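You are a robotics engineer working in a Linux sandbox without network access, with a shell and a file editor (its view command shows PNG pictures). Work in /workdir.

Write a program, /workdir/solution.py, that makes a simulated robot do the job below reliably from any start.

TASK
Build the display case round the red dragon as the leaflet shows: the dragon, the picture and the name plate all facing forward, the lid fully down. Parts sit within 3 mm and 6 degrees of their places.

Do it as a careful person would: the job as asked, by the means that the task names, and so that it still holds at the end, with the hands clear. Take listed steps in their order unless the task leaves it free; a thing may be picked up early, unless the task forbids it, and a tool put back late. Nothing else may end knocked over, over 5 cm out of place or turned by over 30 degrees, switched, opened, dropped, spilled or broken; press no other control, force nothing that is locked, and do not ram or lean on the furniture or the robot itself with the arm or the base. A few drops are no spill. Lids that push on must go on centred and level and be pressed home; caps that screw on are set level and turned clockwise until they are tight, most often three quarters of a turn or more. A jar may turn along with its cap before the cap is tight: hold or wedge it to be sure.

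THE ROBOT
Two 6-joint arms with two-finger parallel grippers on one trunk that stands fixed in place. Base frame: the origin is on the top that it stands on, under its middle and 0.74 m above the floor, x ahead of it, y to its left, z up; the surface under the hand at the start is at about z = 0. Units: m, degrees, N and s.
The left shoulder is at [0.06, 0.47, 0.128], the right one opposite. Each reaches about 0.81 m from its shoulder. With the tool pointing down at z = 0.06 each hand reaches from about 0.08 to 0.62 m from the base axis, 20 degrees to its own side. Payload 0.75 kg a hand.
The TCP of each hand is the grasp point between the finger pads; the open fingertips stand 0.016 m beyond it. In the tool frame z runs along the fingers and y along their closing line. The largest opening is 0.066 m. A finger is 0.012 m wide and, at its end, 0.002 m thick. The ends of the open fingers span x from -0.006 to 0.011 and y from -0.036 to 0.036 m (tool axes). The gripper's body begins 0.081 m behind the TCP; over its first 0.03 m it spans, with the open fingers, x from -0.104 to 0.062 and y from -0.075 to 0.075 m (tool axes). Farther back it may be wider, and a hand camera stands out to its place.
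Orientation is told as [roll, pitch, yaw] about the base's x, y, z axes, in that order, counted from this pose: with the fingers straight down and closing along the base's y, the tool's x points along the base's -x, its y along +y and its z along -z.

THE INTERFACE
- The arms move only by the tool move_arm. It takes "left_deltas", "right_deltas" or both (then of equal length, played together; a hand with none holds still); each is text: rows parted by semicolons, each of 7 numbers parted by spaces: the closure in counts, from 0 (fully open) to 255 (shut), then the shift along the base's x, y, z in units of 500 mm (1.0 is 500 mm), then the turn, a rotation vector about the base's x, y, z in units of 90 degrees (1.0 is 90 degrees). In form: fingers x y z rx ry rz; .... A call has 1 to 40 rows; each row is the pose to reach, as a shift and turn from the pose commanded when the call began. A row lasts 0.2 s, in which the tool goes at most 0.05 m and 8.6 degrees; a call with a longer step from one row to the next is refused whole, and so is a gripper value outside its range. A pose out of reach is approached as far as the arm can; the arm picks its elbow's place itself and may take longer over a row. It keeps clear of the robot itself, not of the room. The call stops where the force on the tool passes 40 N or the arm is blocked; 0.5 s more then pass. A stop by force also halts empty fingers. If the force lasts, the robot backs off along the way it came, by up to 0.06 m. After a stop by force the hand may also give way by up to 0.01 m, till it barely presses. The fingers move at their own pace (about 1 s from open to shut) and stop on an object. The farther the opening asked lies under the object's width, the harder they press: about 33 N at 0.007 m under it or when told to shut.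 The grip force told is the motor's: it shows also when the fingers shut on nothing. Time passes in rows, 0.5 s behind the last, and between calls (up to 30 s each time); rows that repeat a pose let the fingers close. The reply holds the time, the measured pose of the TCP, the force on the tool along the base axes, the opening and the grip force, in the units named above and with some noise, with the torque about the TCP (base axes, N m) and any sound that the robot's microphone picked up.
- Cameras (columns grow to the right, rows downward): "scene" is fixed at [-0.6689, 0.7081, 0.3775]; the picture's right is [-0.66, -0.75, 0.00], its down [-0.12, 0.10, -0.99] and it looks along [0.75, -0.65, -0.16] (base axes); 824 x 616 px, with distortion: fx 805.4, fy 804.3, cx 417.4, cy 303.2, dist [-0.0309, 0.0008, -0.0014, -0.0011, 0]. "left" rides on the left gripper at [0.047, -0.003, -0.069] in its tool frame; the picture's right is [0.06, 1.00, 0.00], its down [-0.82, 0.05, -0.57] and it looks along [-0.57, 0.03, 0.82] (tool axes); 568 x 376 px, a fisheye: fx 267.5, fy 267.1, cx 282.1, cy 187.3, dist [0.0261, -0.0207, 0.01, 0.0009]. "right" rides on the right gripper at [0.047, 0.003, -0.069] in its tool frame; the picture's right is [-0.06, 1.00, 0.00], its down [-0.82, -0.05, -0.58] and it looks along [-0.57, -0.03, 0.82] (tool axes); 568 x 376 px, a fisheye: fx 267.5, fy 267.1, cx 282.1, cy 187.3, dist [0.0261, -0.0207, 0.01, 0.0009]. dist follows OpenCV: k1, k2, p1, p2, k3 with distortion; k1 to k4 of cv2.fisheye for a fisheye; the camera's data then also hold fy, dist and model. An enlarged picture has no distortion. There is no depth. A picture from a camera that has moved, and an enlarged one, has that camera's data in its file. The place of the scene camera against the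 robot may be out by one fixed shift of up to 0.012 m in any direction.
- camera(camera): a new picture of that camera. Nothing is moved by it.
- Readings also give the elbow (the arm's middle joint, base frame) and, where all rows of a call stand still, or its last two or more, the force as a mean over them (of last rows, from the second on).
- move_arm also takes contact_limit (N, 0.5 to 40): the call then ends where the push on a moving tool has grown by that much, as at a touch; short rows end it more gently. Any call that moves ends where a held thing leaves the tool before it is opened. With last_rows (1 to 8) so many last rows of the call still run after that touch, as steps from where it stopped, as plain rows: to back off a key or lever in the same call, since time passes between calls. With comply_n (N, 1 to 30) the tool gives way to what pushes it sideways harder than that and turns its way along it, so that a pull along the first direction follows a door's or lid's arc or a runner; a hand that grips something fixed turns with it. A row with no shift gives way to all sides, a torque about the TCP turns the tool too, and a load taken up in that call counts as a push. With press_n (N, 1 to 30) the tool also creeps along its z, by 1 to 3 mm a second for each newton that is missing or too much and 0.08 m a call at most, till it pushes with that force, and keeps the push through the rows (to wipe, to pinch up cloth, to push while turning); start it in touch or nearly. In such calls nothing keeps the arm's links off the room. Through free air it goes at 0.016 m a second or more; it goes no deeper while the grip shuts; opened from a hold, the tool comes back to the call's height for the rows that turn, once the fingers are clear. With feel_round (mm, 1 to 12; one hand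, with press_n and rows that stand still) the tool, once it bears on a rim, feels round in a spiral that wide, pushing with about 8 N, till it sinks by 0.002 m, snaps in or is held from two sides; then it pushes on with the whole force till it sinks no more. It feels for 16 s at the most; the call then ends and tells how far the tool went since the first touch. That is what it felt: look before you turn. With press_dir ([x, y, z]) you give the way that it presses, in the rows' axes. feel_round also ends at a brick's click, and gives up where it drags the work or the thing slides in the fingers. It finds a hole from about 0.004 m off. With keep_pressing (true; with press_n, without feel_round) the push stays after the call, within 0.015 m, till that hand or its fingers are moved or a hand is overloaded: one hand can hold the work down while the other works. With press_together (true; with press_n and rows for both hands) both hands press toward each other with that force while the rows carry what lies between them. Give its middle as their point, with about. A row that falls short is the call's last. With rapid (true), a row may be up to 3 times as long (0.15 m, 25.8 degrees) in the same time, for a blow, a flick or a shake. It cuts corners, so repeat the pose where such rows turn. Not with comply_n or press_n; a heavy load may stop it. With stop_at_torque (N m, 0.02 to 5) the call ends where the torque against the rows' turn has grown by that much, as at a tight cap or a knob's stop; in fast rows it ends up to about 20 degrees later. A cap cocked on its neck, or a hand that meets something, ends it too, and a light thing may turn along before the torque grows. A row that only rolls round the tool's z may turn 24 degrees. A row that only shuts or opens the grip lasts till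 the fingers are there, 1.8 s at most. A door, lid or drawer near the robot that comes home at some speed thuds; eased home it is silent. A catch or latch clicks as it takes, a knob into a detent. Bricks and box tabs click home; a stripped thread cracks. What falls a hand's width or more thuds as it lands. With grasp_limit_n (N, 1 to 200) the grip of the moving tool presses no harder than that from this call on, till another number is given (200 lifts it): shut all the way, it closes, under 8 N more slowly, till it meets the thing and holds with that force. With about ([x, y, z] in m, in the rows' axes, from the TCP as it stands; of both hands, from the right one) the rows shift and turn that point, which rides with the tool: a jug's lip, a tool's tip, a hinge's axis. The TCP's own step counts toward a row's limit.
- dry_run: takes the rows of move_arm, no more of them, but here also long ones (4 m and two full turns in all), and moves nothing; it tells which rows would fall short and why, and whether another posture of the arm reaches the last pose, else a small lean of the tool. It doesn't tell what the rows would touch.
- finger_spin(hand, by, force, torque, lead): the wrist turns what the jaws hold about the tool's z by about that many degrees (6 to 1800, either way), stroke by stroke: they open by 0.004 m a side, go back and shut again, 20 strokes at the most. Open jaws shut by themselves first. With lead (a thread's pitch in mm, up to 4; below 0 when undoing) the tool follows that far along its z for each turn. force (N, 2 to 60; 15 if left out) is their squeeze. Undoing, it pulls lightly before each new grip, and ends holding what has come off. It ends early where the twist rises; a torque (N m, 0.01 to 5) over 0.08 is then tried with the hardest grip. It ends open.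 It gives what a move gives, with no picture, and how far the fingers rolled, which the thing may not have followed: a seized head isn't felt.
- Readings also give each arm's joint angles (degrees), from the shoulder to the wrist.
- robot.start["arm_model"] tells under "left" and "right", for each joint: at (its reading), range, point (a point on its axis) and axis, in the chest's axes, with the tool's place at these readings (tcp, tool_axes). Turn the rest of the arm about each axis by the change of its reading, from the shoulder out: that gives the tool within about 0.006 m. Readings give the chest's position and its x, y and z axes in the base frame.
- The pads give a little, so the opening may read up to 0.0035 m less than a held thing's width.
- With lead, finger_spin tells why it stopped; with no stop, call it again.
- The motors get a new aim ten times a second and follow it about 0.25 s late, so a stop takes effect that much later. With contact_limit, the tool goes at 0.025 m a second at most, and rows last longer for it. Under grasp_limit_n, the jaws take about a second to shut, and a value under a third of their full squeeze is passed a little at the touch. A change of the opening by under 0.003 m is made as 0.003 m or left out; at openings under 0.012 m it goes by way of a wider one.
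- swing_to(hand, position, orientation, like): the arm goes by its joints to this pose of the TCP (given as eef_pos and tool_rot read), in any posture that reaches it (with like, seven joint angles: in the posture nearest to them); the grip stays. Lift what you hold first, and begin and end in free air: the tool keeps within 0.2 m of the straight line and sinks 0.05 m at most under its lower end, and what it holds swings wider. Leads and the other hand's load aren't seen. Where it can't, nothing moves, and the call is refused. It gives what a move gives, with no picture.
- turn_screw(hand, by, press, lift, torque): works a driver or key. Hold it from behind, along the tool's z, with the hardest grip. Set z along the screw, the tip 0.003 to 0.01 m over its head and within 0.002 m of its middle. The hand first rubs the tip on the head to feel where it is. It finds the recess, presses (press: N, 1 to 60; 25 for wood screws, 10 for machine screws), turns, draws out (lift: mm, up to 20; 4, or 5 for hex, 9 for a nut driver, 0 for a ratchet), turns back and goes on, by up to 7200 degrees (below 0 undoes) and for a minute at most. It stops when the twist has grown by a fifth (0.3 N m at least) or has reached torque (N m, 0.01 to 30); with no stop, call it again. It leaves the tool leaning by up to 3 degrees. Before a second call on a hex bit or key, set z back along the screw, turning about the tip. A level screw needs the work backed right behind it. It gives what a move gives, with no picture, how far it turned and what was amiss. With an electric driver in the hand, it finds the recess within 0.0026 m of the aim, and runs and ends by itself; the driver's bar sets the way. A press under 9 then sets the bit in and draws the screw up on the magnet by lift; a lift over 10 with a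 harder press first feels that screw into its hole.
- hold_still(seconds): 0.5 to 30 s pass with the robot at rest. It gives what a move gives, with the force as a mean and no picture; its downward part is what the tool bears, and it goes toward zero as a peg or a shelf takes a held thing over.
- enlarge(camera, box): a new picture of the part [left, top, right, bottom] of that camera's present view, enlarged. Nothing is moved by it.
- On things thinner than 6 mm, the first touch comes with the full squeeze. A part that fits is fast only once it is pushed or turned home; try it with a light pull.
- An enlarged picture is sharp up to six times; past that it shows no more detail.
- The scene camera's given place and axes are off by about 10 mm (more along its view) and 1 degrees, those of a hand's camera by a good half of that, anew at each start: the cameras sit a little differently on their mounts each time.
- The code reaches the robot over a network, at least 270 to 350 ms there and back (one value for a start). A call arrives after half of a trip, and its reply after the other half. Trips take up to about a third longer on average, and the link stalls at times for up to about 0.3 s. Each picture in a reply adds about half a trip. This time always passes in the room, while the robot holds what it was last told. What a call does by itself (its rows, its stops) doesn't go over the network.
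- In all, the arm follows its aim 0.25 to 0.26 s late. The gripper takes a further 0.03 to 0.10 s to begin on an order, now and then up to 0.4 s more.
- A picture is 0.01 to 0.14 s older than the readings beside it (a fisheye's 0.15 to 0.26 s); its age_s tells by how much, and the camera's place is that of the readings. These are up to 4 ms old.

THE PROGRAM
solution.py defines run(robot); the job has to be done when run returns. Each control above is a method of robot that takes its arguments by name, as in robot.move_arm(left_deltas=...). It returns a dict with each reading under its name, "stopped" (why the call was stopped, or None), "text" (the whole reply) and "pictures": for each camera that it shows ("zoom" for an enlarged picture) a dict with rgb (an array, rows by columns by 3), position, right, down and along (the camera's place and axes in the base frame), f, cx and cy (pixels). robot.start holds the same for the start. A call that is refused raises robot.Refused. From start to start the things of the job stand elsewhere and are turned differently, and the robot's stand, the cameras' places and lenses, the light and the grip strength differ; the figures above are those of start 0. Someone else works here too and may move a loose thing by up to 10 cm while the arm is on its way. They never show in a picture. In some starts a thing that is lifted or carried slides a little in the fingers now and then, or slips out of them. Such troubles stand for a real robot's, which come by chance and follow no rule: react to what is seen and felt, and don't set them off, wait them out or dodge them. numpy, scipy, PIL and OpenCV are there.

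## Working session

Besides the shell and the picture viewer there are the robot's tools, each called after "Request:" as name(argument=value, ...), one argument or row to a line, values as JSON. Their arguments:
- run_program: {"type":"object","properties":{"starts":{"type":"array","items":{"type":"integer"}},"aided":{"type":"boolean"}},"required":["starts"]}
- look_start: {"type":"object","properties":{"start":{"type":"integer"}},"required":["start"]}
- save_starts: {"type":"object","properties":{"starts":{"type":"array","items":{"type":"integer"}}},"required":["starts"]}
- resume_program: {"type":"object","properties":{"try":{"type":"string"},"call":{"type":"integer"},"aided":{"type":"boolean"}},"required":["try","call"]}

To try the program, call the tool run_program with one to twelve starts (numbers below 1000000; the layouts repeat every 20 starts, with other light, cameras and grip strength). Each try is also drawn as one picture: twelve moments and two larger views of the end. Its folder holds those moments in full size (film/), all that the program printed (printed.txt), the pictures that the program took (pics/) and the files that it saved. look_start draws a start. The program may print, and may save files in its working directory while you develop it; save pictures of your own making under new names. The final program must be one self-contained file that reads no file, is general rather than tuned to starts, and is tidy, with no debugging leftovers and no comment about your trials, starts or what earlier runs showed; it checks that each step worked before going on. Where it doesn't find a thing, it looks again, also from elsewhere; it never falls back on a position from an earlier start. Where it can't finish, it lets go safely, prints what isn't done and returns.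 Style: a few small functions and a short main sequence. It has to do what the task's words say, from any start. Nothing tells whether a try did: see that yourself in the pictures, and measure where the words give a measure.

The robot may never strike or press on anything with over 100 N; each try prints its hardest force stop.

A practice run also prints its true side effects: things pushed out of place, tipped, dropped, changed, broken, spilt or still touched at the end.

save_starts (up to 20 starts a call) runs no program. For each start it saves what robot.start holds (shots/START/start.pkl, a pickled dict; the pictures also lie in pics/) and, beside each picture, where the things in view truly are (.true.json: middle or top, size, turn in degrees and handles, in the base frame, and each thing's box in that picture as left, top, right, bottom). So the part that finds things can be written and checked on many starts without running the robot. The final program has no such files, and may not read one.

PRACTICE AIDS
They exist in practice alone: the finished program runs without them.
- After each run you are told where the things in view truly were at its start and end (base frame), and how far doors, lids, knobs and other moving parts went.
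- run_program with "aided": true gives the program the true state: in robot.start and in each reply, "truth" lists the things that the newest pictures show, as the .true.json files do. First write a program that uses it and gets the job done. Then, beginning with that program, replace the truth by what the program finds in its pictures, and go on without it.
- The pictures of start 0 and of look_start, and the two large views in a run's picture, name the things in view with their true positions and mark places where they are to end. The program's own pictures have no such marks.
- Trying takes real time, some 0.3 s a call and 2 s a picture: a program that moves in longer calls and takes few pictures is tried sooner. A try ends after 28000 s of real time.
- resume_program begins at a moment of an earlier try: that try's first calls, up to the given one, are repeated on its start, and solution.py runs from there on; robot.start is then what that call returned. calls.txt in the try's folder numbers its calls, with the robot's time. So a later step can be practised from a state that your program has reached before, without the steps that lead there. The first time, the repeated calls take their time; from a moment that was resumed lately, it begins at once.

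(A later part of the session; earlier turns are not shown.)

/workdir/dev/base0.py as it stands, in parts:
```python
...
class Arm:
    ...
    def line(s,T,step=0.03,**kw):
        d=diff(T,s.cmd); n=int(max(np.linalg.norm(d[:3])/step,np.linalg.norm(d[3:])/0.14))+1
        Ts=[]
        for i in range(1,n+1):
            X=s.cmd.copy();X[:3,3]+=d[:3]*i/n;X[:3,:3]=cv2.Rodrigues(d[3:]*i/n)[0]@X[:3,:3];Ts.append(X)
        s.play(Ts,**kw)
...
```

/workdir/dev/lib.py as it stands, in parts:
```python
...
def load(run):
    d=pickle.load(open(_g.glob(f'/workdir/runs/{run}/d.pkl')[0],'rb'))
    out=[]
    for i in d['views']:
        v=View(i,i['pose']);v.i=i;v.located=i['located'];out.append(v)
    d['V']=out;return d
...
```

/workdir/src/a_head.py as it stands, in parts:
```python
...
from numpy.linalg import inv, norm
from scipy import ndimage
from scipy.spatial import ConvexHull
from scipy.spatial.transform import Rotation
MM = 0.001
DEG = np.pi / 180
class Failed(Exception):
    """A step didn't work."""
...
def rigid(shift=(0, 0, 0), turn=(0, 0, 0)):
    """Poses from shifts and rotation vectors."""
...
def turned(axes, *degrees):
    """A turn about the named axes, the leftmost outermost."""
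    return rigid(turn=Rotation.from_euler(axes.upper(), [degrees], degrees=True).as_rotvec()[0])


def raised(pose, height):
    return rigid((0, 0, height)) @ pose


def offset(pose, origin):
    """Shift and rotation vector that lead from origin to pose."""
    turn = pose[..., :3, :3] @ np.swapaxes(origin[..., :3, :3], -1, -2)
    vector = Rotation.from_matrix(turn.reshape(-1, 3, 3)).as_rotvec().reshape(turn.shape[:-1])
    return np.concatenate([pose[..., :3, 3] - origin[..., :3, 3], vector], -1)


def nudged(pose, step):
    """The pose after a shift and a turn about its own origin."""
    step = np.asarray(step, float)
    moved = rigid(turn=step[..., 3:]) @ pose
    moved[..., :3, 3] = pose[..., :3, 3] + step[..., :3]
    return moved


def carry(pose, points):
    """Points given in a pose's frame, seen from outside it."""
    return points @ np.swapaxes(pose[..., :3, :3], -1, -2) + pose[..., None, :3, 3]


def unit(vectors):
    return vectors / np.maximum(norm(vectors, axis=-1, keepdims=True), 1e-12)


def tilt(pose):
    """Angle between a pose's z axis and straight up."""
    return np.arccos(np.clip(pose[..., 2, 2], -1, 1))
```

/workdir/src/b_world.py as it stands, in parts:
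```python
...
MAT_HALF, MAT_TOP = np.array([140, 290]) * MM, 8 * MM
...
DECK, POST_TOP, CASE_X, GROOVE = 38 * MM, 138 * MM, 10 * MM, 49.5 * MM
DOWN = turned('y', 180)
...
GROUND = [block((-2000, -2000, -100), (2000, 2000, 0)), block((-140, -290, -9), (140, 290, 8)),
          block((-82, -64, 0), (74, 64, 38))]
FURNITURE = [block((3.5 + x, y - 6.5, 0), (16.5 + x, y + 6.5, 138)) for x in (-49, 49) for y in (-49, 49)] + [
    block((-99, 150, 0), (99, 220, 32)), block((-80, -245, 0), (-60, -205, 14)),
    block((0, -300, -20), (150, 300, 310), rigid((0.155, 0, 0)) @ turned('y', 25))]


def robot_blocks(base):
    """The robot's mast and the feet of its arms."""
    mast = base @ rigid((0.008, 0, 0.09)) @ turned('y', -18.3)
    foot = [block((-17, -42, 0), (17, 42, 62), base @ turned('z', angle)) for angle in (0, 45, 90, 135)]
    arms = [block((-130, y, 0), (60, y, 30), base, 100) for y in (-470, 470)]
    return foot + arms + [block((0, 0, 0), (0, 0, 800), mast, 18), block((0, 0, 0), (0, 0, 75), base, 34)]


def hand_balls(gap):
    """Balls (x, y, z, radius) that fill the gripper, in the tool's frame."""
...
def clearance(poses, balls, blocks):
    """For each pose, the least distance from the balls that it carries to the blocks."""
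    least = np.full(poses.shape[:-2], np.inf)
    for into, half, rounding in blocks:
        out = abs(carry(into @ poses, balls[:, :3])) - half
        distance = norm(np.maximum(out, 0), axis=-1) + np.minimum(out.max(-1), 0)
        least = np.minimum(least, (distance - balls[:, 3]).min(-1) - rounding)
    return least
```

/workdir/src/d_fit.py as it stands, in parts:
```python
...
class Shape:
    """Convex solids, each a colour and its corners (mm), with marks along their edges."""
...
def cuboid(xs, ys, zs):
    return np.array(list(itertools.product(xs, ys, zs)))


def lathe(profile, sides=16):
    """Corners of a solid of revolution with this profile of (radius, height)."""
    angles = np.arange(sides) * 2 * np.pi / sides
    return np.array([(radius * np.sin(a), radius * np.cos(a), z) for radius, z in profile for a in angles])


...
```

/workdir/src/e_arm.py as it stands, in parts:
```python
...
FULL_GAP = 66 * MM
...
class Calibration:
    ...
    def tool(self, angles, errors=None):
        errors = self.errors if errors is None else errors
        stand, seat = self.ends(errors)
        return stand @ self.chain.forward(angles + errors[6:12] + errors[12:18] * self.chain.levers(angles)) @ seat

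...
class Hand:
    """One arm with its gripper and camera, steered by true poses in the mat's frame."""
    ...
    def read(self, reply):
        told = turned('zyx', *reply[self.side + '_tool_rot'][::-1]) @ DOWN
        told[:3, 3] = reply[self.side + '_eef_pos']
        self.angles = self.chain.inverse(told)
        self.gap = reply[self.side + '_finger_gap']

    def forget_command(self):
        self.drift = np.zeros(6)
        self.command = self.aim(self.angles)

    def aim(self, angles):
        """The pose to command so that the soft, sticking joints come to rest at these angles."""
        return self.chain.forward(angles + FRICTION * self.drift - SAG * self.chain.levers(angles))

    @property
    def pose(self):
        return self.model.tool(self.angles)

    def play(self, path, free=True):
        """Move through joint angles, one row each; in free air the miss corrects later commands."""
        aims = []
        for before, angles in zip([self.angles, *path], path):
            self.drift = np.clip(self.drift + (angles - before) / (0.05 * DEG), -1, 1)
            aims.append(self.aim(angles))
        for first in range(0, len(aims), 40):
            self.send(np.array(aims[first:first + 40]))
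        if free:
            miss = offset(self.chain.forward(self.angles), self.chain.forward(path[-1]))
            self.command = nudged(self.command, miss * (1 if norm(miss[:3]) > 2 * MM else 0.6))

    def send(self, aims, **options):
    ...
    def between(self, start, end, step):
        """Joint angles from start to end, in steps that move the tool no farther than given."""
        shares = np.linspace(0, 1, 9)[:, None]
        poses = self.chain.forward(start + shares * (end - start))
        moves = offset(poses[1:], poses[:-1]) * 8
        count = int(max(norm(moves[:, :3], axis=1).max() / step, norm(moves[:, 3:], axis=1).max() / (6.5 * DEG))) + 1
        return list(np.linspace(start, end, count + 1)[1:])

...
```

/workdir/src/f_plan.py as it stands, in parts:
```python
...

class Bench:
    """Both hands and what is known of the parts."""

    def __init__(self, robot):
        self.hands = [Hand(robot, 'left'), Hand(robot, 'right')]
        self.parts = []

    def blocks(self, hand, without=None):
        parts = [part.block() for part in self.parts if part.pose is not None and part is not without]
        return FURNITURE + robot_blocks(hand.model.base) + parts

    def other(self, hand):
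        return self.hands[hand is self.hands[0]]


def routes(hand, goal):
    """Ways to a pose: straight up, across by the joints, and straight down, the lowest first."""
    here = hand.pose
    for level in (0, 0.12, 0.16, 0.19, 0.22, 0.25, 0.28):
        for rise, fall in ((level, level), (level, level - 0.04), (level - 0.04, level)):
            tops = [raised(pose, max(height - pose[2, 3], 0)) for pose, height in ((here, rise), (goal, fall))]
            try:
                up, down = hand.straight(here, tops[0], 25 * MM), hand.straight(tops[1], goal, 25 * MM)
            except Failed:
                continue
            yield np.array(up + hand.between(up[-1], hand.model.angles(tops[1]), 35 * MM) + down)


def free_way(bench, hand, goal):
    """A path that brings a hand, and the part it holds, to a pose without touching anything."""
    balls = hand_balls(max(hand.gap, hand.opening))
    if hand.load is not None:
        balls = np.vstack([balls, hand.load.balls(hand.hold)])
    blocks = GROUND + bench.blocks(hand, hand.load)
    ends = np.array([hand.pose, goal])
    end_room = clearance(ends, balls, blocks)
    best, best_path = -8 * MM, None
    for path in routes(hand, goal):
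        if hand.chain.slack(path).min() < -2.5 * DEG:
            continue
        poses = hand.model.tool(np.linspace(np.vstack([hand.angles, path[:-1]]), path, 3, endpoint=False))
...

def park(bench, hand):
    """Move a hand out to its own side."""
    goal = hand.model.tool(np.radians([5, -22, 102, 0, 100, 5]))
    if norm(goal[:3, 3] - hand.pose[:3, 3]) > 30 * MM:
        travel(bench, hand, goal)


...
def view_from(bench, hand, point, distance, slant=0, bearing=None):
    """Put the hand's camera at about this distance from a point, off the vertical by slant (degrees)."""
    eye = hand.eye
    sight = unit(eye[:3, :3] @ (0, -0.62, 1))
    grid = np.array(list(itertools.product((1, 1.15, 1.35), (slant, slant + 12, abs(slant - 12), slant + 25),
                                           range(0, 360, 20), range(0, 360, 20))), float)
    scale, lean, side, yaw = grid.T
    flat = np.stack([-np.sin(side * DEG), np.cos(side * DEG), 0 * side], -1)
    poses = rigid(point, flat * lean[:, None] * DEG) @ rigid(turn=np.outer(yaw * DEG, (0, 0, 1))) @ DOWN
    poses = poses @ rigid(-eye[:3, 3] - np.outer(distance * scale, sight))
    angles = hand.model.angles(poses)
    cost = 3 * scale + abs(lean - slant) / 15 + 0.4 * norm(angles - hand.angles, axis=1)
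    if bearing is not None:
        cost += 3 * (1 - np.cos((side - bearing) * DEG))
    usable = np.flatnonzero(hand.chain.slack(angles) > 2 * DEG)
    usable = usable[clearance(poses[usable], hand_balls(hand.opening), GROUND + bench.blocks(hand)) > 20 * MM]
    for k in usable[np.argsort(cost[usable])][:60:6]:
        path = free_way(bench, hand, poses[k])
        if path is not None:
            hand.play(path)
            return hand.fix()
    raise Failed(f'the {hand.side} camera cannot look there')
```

View /tmp/a.png

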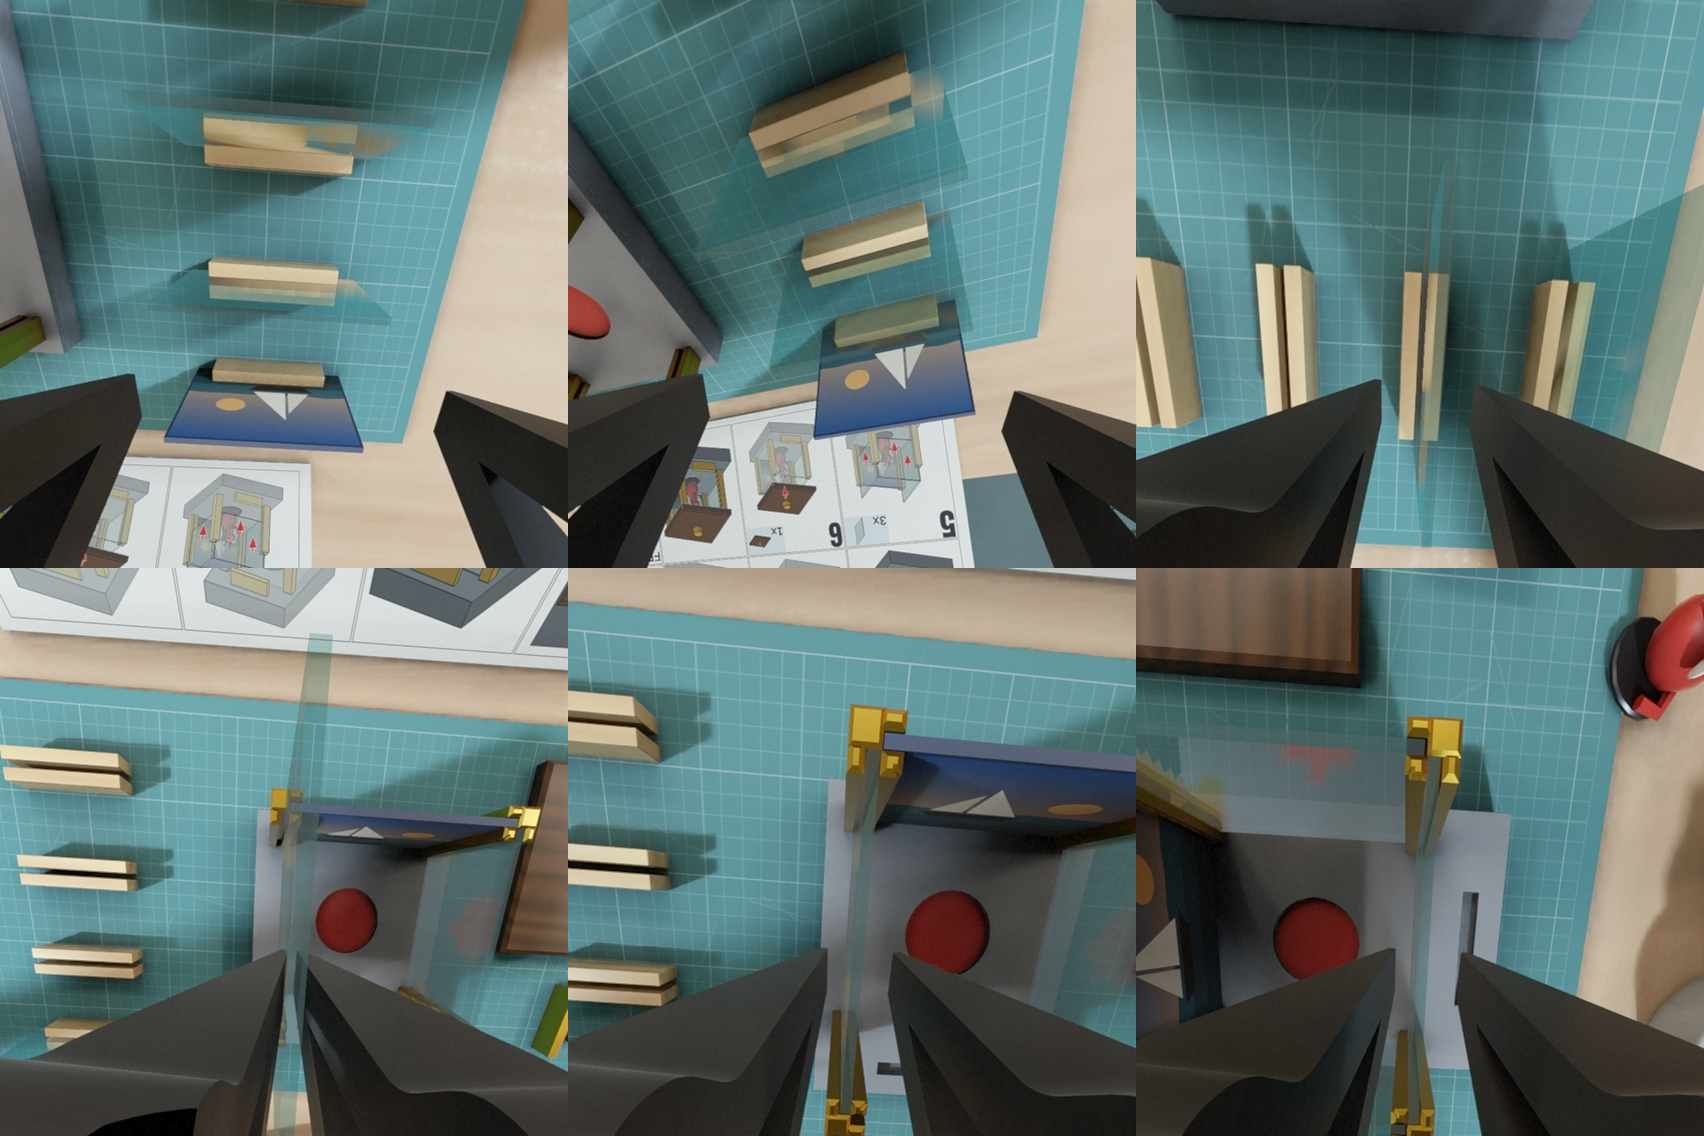

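```bash
cd /workdir && python3 - <<'E'
import re
s=open('src/f_plan.py').read()
a=s.index('class Bench:');b=s.index('def park(')
new='''class Bench:
    """Both hands and what is known of the parts."""

    def __init__(self, robot, parts):
        self.hands, self.parts = [Hand(robot, 'left'), Hand(robot, 'right')], parts

    def blocks(self, hand, without=None):
        parts = [part.block() for part in self.parts if part.pose is not None and part is not without]
        return FURNITURE + robot_blocks(hand.model.base) + parts

    def other(self, hand):
        return self.hands[hand is self.hands[0]]


def detours(hand, start, goal, level):
    """A lattice of poses round the joints' straight way: along it, toward the shoulder and upward."""
    spine = hand.model.tool(np.array([start] + hand.between(start, hand.model.angles(goal), 20 * MM)))
    if level:
        ups = unit(np.linspace(spine[0, 2, :3], spine[-1, 2, :3], len(spine)))
        ups = np.einsum('nij,nj->ni', spine[:, :3, :3], ups)
        turn = unit(np.cross(ups, (0, 0, 1))) * np.arccos(np.clip(ups[:, 2:], -1, 1))
        spine = nudged(spine, np.hstack([0 * turn, turn]))
    inward = unit((hand.shoulder - spine[:, :3, 3]) * (1, 1, 0))[:, None, None]
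    shifts = inward * np.arange(-3, 9)[:, None, None] + np.outer(np.arange(-1, 11), (0, 0, 1))
    return rigid(20 * MM * shifts) @ spine[:, None, None], (0, 3, 1), (len(spine) - 1, 3, 1)


def cheapest_way(angles, toll, first, last):
    """The joint angles along the cheapest way through a lattice with a toll on each node, if any."""
    nodes = np.pad(np.arange(toll.size).reshape(toll.shape), 1, 'edge')
    onward = np.lib.stride_tricks.sliding_window_view(nodes, (3, 3, 3)).ravel()
    here, onward = np.unique([np.arange(toll.size).repeat(27), onward], axis=1)
    first, last = (np.ravel_multi_index(node, toll.shape) for node in (first, last))
    angles, toll = angles.reshape(-1, 6), toll.ravel()
    length = norm(angles[onward] - angles[here], axis=1) + 1e-4
    price = length * (toll[here] + toll[onward])
    usable = np.isfinite(price) & (length < 30 * DEG)
    graph = sparse.csr_matrix((price[usable], (here[usable], onward[usable])), (toll.size, toll.size))
    before, way = csgraph.dijkstra(graph, indices=first, return_predecessors=True)[1], [last]
    while before[way[-1]] >= 0:
        way.append(before[way[-1]])
    return angles[way[::-1]] if way[-1] == first else None


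def free_way(bench, hand, start, goal, balls, load=None):
    """Joint angles that bring a hand's balls from start to a pose without touching anything, if any."""
    blocks = GROUND + bench.blocks(hand, load)
    poses, first, last = detours(hand, start, goal, load is not None)
    ends = np.array([poses[first], poses[last]])
    end_room = clearance(ends, balls, blocks)

    def spare(poses, margin):
        away = norm(poses[..., None, :2, 3] - ends[:, :2, 3], axis=-1)
        room = clearance(poses, balls, blocks)
        return np.where(room > np.minimum((end_room - 3 * MM + 0.1 * away).min(-1), margin), room, -np.inf)

    angles = hand.model.angles(poses)
    reachable = hand.chain.slack(angles) > -2 * DEG
    reachable[first] = True
    toll, poses = np.full(reachable.shape, np.inf), poses[reachable]
    low = np.clip(-clearance(poses, balls, [LOOSE_THINGS]) / (30 * MM), 0, 2)
    toll[reachable] = 1 + low + (np.minimum(spare(poses, 8 * MM) - 30 * MM, 0) / (7 * MM)) ** 2
    way = cheapest_way(angles, toll, first, last)
    if way is not None and np.isfinite(spare(hand.model.tool(np.linspace(way[:-1], way[1:], 4)), 4 * MM)).all():
        return [step for a, b in zip(way, way[1:]) for step in hand.between(a, b, 38 * MM)]
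    return None


def travel(bench, hand, goal):
    way = free_way(bench, hand, hand.angles, goal, hand.balls(), hand.load)
    if way is None:
        raise Failed(f'the {hand.side} arm has no free way')
    hand.play(way)


'''
s=s[:a]+new+s[b:]
s=s.replace('''        path = free_way(bench, hand, poses[k])
        if path is not None:
            hand.play(path)
''','''        way = free_way(bench, hand, hand.angles, poses[k], hand.balls())
        if way is not None:
            hand.play(way)
''').replace('''    usable = usable[clearance(poses[usable], hand_balls(hand.opening), GROUND + bench.blocks(hand)) > 20 * MM]
''','''    usable = usable[clearance(poses[usable], hand.balls(), [LOOSE_THINGS]) > -15 * MM]
    usable = usable[clearance(poses[usable], hand.balls(), bench.blocks(hand)) > 20 * MM]
''')
open('src/f_plan.py','w').write(s)
s=open('src/a_head.py').read()
s=s.replace('from scipy import ndimage\n','from scipy import ndimage, sparse\nfrom scipy.sparse import csgraph\n')
open('src/a_head.py','w').write(s)
s=open('src/b_world.py').read()
s=s.replace('''turned('y', 25))]
''','''turned('y', 25))]
LOOSE_THINGS = block((-2000, -2000, -200), (2000, 2000, 115))
''')
s=s.replace('''    least = np.full(poses.shape[:-2], np.inf)
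    for into, half, rounding in blocks:
        out = abs(carry(into @ poses, balls[:, :3])) - half
        distance = norm(np.maximum(out, 0), axis=-1) + np.minimum(out.max(-1), 0)
        least = np.minimum(least, (distance - balls[:, 3]).min(-1) - rounding)
    return least
''','''    centres = carry(poses, balls[:, :3]).reshape(-1, 3).T.astype(np.float32)
    least = np.full(centres.shape[1], np.inf, np.float32)
    for into, half, rounding in blocks:
        out = abs(np.float32(into[:3, :3]) @ centres + np.float32(into[:3, 3:])) - np.float32(half[:, None])
        least = np.minimum(least, np.sqrt((np.maximum(out, 0) ** 2).sum(0)) + np.minimum(out.max(0), 0) - rounding)
    return (least.reshape(*poses.shape[:-2], len(balls)) - balls[:, 3]).min(-1)
''')
open('src/b_world.py','w').write(s)
s=open('src/e_arm.py').read()
s=s.replace('''    def play(self, path''','''    @property
    def shoulder(self):
        return carry(self.model.base, self.chain.points)[1]

    def balls(self):
        own = hand_balls(max(self.gap, self.opening))
        return own if self.load is None else np.vstack([own, self.load.balls(self.hold)])

    def play(self, path''')
open('src/e_arm.py','w').write(s)
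E
cat > src/g_parts.py <<'E'
# ---------------------------------------------------------------- the parts

TIP = np.array([3.45, 0, 15]) * MM
CASE = Shape([('dark', cuboid((-82, 74), (-64, 64), (8, 38)))]
             + [('brass', cuboid((3.5, 16.5), (-6.5, 6.5), (38, 138)) + (x, y, 0)) for x in (-49, 49) for y in (-49, 49)], 4)


def pinches(width, point, azimuths, leans, cost=0, depth=0):
    """Grips with the fingertips this deep past a point (mm), leaning about their closing line."""
    return [(rigid(np.multiply(point, MM)) @ turned('zyz', azimuth, lean, flip) @ DOWN @ rigid((0, 0, depth * MM) - TIP),
             width * MM, cost + abs(lean) / 25) for azimuth in azimuths for lean in leans for flip in (0, 180)]


class Part:
    """A piece of the kit.

    Each kind has a shape, a box round it, grips, rests (the ways it can be set down), goals,
    and a seat: how deep it goes into its place.
    """
    rests, pose, lift = [], None, 25 * MM

    def block(self):
        return block(*self.box, self.pose)

    def balls(self, pose):
        low, high = np.array(self.box) * MM
        radius = (high - low).min() / 2
        centres = cuboid(*(np.unique(np.linspace(a + radius, b - radius, int((b - a) / (15 * MM)) + 2).round(6))
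                           for a, b in zip(low, high)))
        return np.c_[carry(pose, centres), np.full(len(centres), radius)]

    def in_place(self):
        misses = offset(self.pose, np.array(self.goals))
        return ((norm(misses[:, :3], axis=1) < 1.5 * MM) & (norm(misses[:, 3:], axis=1) < 4 * DEG)).any()


class Dragon(Part):
    name, colour, mark, box = 'dragon', 'red', (-1.5, 0, 35), ((-22, -23, 0), (23, 23, 81))
    shape = Shape([('dark', lathe([(20.2, 0), (20.9, 0.7), (20.9, 3.2)])), ('red', egg((2.1, 0, 24.1), (16.6, 13.2, 18.6))),
                   ('red', egg((-10, 0, 66), (12.1, 7.7, 6.5))), ('red', lathe([(6.1, 33), (6.1, 60.5)], 6) - (5.9, 0, 0))]
                  + [('white', solid * (1, side, 1)) for side in (1, -1) for solid in (
                      egg((8.7, 14.3, 48.4), (2.3, 7.8, 16.6)),
                      np.vstack([lathe([(1.4, 0)], 6) + end for end in ((-3.6, 3.2, 70.5), (0.9, 5.4, 79.6))]))], 1.5)
    stances = [turned('zyz', yaw, *lying) for yaw in range(0, 360, 30)
               for lying in ((0, 0), (97, 0), (97, 90), (97, 180), (97, 270))]
    grips = (pinches(12, (-7, 0, 48), [0], range(-100, 1, 5))
             + pinches(30, (2, 0, 24), range(0, 360, 20), range(50, 131, 20), 2, 4))
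    rests, seat = [np.eye(4)], 3 * MM
    goals = [rigid((CASE_X, 0, DECK - seat))]


class Plate(Part):
    name, colour, mark, box = 'name plate', 'brass', (0, 0, 12), ((-3.5, -28, 0), (3.5, 28, 24))
    shape = Shape([('brass', cuboid(*np.transpose(box)))], 1.2)
    stances = [turned('zy', yaw, lean) for yaw in range(0, 180, 20) for lean in (-45, 0, 45, 90)]
    grips = (sum((pinches(7, (0, y, 12), [90], range(-180, 180, 10), abs(y) / 12, 3) for y in (-16, -8, 0, 8, 16)), [])
             + pinches(56, (0, 0, 14), [0], range(-180, 180, 10), 2, 1)
             + [(rigid((0, 0, 12 * MM)) @ turned('x', 90) @ pose, width, 6) for pose, width, _ in
                pinches(24, (0, 0, 0), [0], range(-180, 180, 15), 0, 1)])
    rests = [np.eye(4)] + [rigid((0, 0, 3.5 * MM)) @ turned('y', lean) for lean in (-90, 90)]
    seat = 6 * MM
    goals = [rigid((-66 * MM, 0, DECK - seat))]


class Lid(Part):
    name, colour, mark, box = 'lid', 'brass', (0, 0, 31), ((-62, -62, 0), (62, 62, 15))
    shape = Shape([('wood', np.vstack([cuboid((-half, half), (-half, half), [z]) for half, z in ((62, 0), (62, 12), (59, 15))])),
                   ('brass', lathe([(11, 21), (11, 31), (9, 33)]))], 2.5)
    stances = [turned('z', yaw) for yaw in range(0, 90, 15)]
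    grips = pinches(22, (0, 0, 24), range(0, 360, 15), range(0, 51, 10), 0, 5)
    rests, seat = [np.eye(4)], 7.5 * MM
    goals = rigid((CASE_X, 0, POST_TOP - seat), np.outer(range(4), (0, 0, 90 * DEG)))


class Pane(Part):
    colour, box = None, ((-1.5, -47.5, 0), (1.5, 47.5, 99))
    shape = Shape([('clear', cuboid(*np.transpose(box)))], 1)
    grips = sum((pinches(3, (0, y, 99 - depth), [90], range(-55, 56, 5), abs(y) / 12 + abs(depth - 30) / 10)
                 for y in (-24, -12, 0, 12, 24) for depth in (22, 30, 38)), [])
    seat, lift = POST_TOP - DECK, 40 * MM

    def __init__(self, name, rack, side):
        self.name, self.pose = name, rigid((rack * MM, 185 * MM, MAT_TOP)) @ turned('y', -1)
        groove = rigid((CASE_X, 0, DECK)) @ turned('z', side) @ rigid((GROOVE, 0, 0))
        self.goals = [groove] if side == 0 else [groove, groove @ turned('z', 180)]


def kit():
    """The parts in the leaflet's order."""
    return [Dragon(), Plate(), Pane('backdrop', 90, 0), Pane('left pane', 30, 90), Pane('front pane', -30, 180),
            Pane('right pane', -90, -90), Lid()]


E
cat > src/i_grasp.py <<'E'
# ---------------------------------------------------------------- choosing a grip

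HOVER, BACK_OFF = 18 * MM, rigid((0, 0, -45 * MM))


def opening_for(width):
    return min(width + 18 * MM, FULL_GAP)


def fitting_grips(part):
    """The part's grips in which the open hand keeps off the rest of it: poses, widths and costs."""
    def room(pose, width):
        balls = hand_balls(opening_for(width) - 6 * MM)
        centres = np.c_[carry(pose, balls[:, :3]), np.ones(len(balls))]
        return min(((centres @ hull.equations.T).max(1) - balls[:, 3]).min() for hull in part.shape.hulls)

    return map(np.array, zip(*(grip for grip in part.grips if room(*grip[:2]) > 1 * MM)))


def grip_costs(bench, part, grips, widths, pose, lift):
    """How awkward each grip is for each hand with the part at a pose, and lifted from there."""
    costs = np.full((2, len(grips)), np.inf)
    tools = np.array([pose @ grips, pose @ grips @ BACK_OFF, raised(pose @ grips, lift)])
    for cost, hand in zip(costs, bench.hands):
        slack, blocks = hand.chain.slack(hand.model.angles(tools)).min(0) / DEG, bench.blocks(hand, part)
        for width in np.unique(widths[slack > 0]):
            some, balls = (widths == width) & (slack > 0), hand_balls(opening_for(width))
            room = np.minimum(clearance(tools[:, some], balls, blocks) / MM,
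                              clearance(tools[:, some], balls, GROUND) / MM * 3 + 5).min(0)
            cost[some] = np.where(room > 2.5, np.maximum(10 - room, 0) ** 2 / 10, np.inf)
        cost += np.maximum(10 - slack, 0) ** 2 / 40
    return costs


def stopovers(bench, part):
    """Poses on free patches of the mat, at which a part can be gripped anew."""
    spots = rigid(cuboid((-115, -105, -50, 0, 50), range(-260, 120, 20), [8]) * MM)
    turns = [turned('z', yaw) @ rest for yaw in range(0, 360, 30) for rest in part.rests]
    poses = np.array([spot @ turn for spot in spots for turn in turns]).reshape(-1, 4, 4)
    balls = part.balls(np.eye(4))
    on_mat = (abs(carry(poses, balls[:, :3])[..., :2]) + balls[:, 3:] < MAT_HALF).all((1, 2))
    poses = poses[on_mat & (clearance(poses, balls, GROUND[2:] + bench.blocks(bench.hands[0], part)) > 9 * MM)]
    return list(np.random.permutation(poses)[:250])


def next_moves(bench, part):
    """Moves (hand, grip, width, goal) that bring a part nearer to its place, the best first."""
    grips, widths, effort = fitting_grips(part)
    here = grip_costs(bench, part, grips, widths, part.pose, part.lift) + effort
    poses = list(part.goals)
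    costs = [grip_costs(bench, part, grips, widths, goal, part.seat + HOVER) for goal in poses]
    if np.min(here + costs) > 10:
        poses += stopovers(bench, part)
        costs += [grip_costs(bench, part, grips, widths, pose, part.lift) for pose in poses[len(costs):]]
    costs, ahead = np.array(costs), np.where(np.arange(len(poses)) < len(part.goals), 0, np.inf)
    for _ in range(3):
        held = (costs + ahead[:, None, None]).min(0) + effort
        ahead = np.minimum(ahead, (costs + held).min((1, 2)) + 6)
    totals = here + costs + ahead[:, None, None]
    for best in np.argsort(totals, axis=None)[:min(np.isfinite(totals).sum(), 30)]:
        pose, hand, grip = np.unravel_index(best, totals.shape)
        bench.total = totals.flat[best]
        yield bench.hands[hand], grips[grip], widths[grip], poses[pose], part.seat * (pose < len(part.goals))


def choose_move(bench, part):
    """The best move that has a free way."""
    for hand, grip, width, goal, seat in next_moves(bench, part):
        start = hand.model.angles(raised(part.pose @ grip, part.lift))
        balls = np.vstack([hand_balls(width), part.balls(inv(grip))])
        if free_way(bench, hand, start, raised(goal @ grip, seat + HOVER), balls, part) is not None:
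            return hand, grip, width, goal, seat
    raise Failed(f'no hand can move the {part.name} from where it is')


E
cat > dev/mock.py <<'E'
exec(open('/workdir/dev/lib.py').read())
import json
class R: pass
def mock(s):
    r=R();r.start=pickle.load(open(f'/workdir/shots/{s}/start.pkl','rb'))
    T=json.load(open(f'/workdir/shots/{s}/pics/000_scene.true.json'))['things']
    B=np.array([t for t in T if t['name']=='work board'][0]['centre'])*[1,1,0]
    b=Bench(r,kit())
    for h in b.hands: h.model.base=rigid(-B)
    for p,n,nm,cen in ((b.parts[0],'figurine','dragon figurine',40.5),(b.parts[1],'plate','name plate',12),(b.parts[-1],'lid','case lid',16.5)):
        t=[t for t in T if t['name']==nm][0];p.pose=rigid(t['centre']-B)@turned('z',t['yaw']+90)@rigid((0,0,-cen*MM))
        if t['tilt']>5:
            try: Q=pickle.load(open(f'/tmp/P_{n}_{s}.pkl','rb'))
            except Exception: continue
            if n=='plate':
                S=[Q@rigid((0,0,.012))@turned('zx',a,c)@rigid((0,0,-.012)) for a in (0,180) for c in (0,180)]
                Q=max(S,key=lambda q:q[:3,1]@p.pose[:3,1]-abs(tilt(q)/DEG-t['tilt'])/30)
            p.pose=Q
    return b
if __name__=='__main__':
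  for s in map(int,sys.argv[1:]):
    b=mock(s);o=[f'{s}:']
    for p in b.parts:
        for k in range(4):
            t0=time.time()
            try: h,g,w,goal,seat=choose_move(b,p)
            except Failed as e: o.append(p.name[:2]+' FAIL');p.pose=p.goals[0];break
            o.append(f"{p.name[:2]}:{h.side[0]}w{w/MM:.0f}l{180-tilt(g)/DEG:.0f}c{b.total:.0f}"+('' if seat else f'->{(goal[:2,3]/MM).round()}')+(f' {time.time()-t0:.0f}s' if time.time()-t0>2 else ''))
            p.pose=goal
            if seat: break
    print(*o,flush=True)
E
export OMP_NUM_THREADS=1; (python3 dev/mock.py 0 1 2 3 4 5 6 7 8 9 > /tmp/m1 2>&1 &  python3 dev/mock.py 10 11 12 13 14 15 16 17 18 19 > /tmp/m2 2>&1; wait); cat /tmp/m1 /tmp/m2
```

```text
0: dr:rw12l0c0 na:rw56l20c3 ba:lw3l10c1 le:lw3l0c1 fr:lw3l0c0 ri:rw3l30c2 li:rw22l0c0
1: dr:lw12l0c0 na:lw56l80c8 ba:lw3l0c1 le:lw3l0c1 fr:lw3l0c0 ri:lw3l0c1 li:lw22l20c1
2: dr:rw12l0c0 na:rw56l20c3 ba:lw3l25c2 le:lw3l10c1 fr:lw3l15c1 ri:rw3l20c2 li:rw22l0c0
3: dr:rw12l0c0 na:rw56l20c3 ba:lw3l30c2 le:lw3l10c1 fr:lw3l10c1 ri:rw3l35c3 li:rw22l10c0
4: dr:rw12l0c0 na:rw56l20c3 ba:lw3l40c4 le:lw3l35c2 fr:lw3l25c2 ri:rw3l25c2 li:rw22l0c0
5: dr:rw12l80c4 na:rw56l20c4 ba:lw3l5c1 le:lw3l0c1 fr:lw3l0c0 ri:lw3l20c2 li:rw22l20c1
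6: dr:rw12l0c0 na:rw56l20c3 ba:lw3l0c1 le:lw3l0c1 fr:lw3l0c0 ri:lw3l10c1 li:rw22l10c0
7: dr:rw12l0c0 na:rw7l0c3 ba:rw3l30c2 le:rw3l20c2 fr:rw3l10c1 ri:rw3l10c1 li:rw22l0c0
8: dr:rw12l0c0 na:lw56l20c3 ba:lw3l30c2 le:lw3l10c1 fr:lw3l10c1 ri:rw3l35c3 li:rw22l10c0
9: dr:rw12l0c0 na:rw56l40c13->[-115. -120.] 6s na:rw56l20c3 ba:lw3l10c1 le:lw3l0c1 fr:lw3l0c0 ri:rw3l30c2 li:rw22l0c0
10: dr:lw12l5c0 na:rw56l20c3 ba:lw3l20c2 le:lw3l0c1 fr:lw3l0c0 ri:lw3l30c2 li:rw22l20c1
11: dr:rw12l0c0 na:rw56l130c27->[-115. -200.] 6s na:rw56l30c12->[-105. -180.] 6s na:rw56l20c3 ba:lw3l10c1 le:lw3l0c1 fr:lw3l0c0 ri:rw3l30c2 li:rw22l0c0
12: dr:rw12l10c1 na:rw56l20c3 ba:lw3l5c1 le:lw3l0c1 fr:lw3l0c0 ri:lw3l20c2 li:rw22l20c1
13: dr:rw12l0c0 na:rw56l20c3 ba:lw3l10c1 le:lw3l0c1 fr:lw3l0c0 ri:rw3l30c2 li:rw22l0c0
14: dr:rw12l0c0 na:rw7l0c3 ba:lw3l10c1 le:lw3l0c1 fr:lw3l0c0 ri:rw3l30c2 li:rw22l0c0
15: dr:lw12l0c0 na:lw56l20c3 ba:lw3l0c1 le:lw3l0c1 fr:lw3l0c0 ri:lw3l0c1 li:lw22l10c0
16: dr:rw12l10c3 na:rw56l20c3 ba:lw3l5c1 le:lw3l0c1 fr:lw3l0c0 ri:lw3l20c2 li:rw22l20c1
17: dr:lw12l5c0 na:lw7l0c3 ba:lw3l0c1 le:lw3l0c1 fr:lw3l0c0 ri:lw3l10c1 li:rw22l10c0
18: dr:rw12l0c0 na:rw56l20c3 ba:lw3l10c1 le:lw3l0c1 fr:lw3l0c0 ri:rw3l30c2 li:rw22l0c0
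19: dr:rw12l10c1 na:rw56l20c3 ba:lw3l5c1 le:lw3l0c1 fr:lw3l0c0 ri:lw3l20c2 li:rw22l20c1
```

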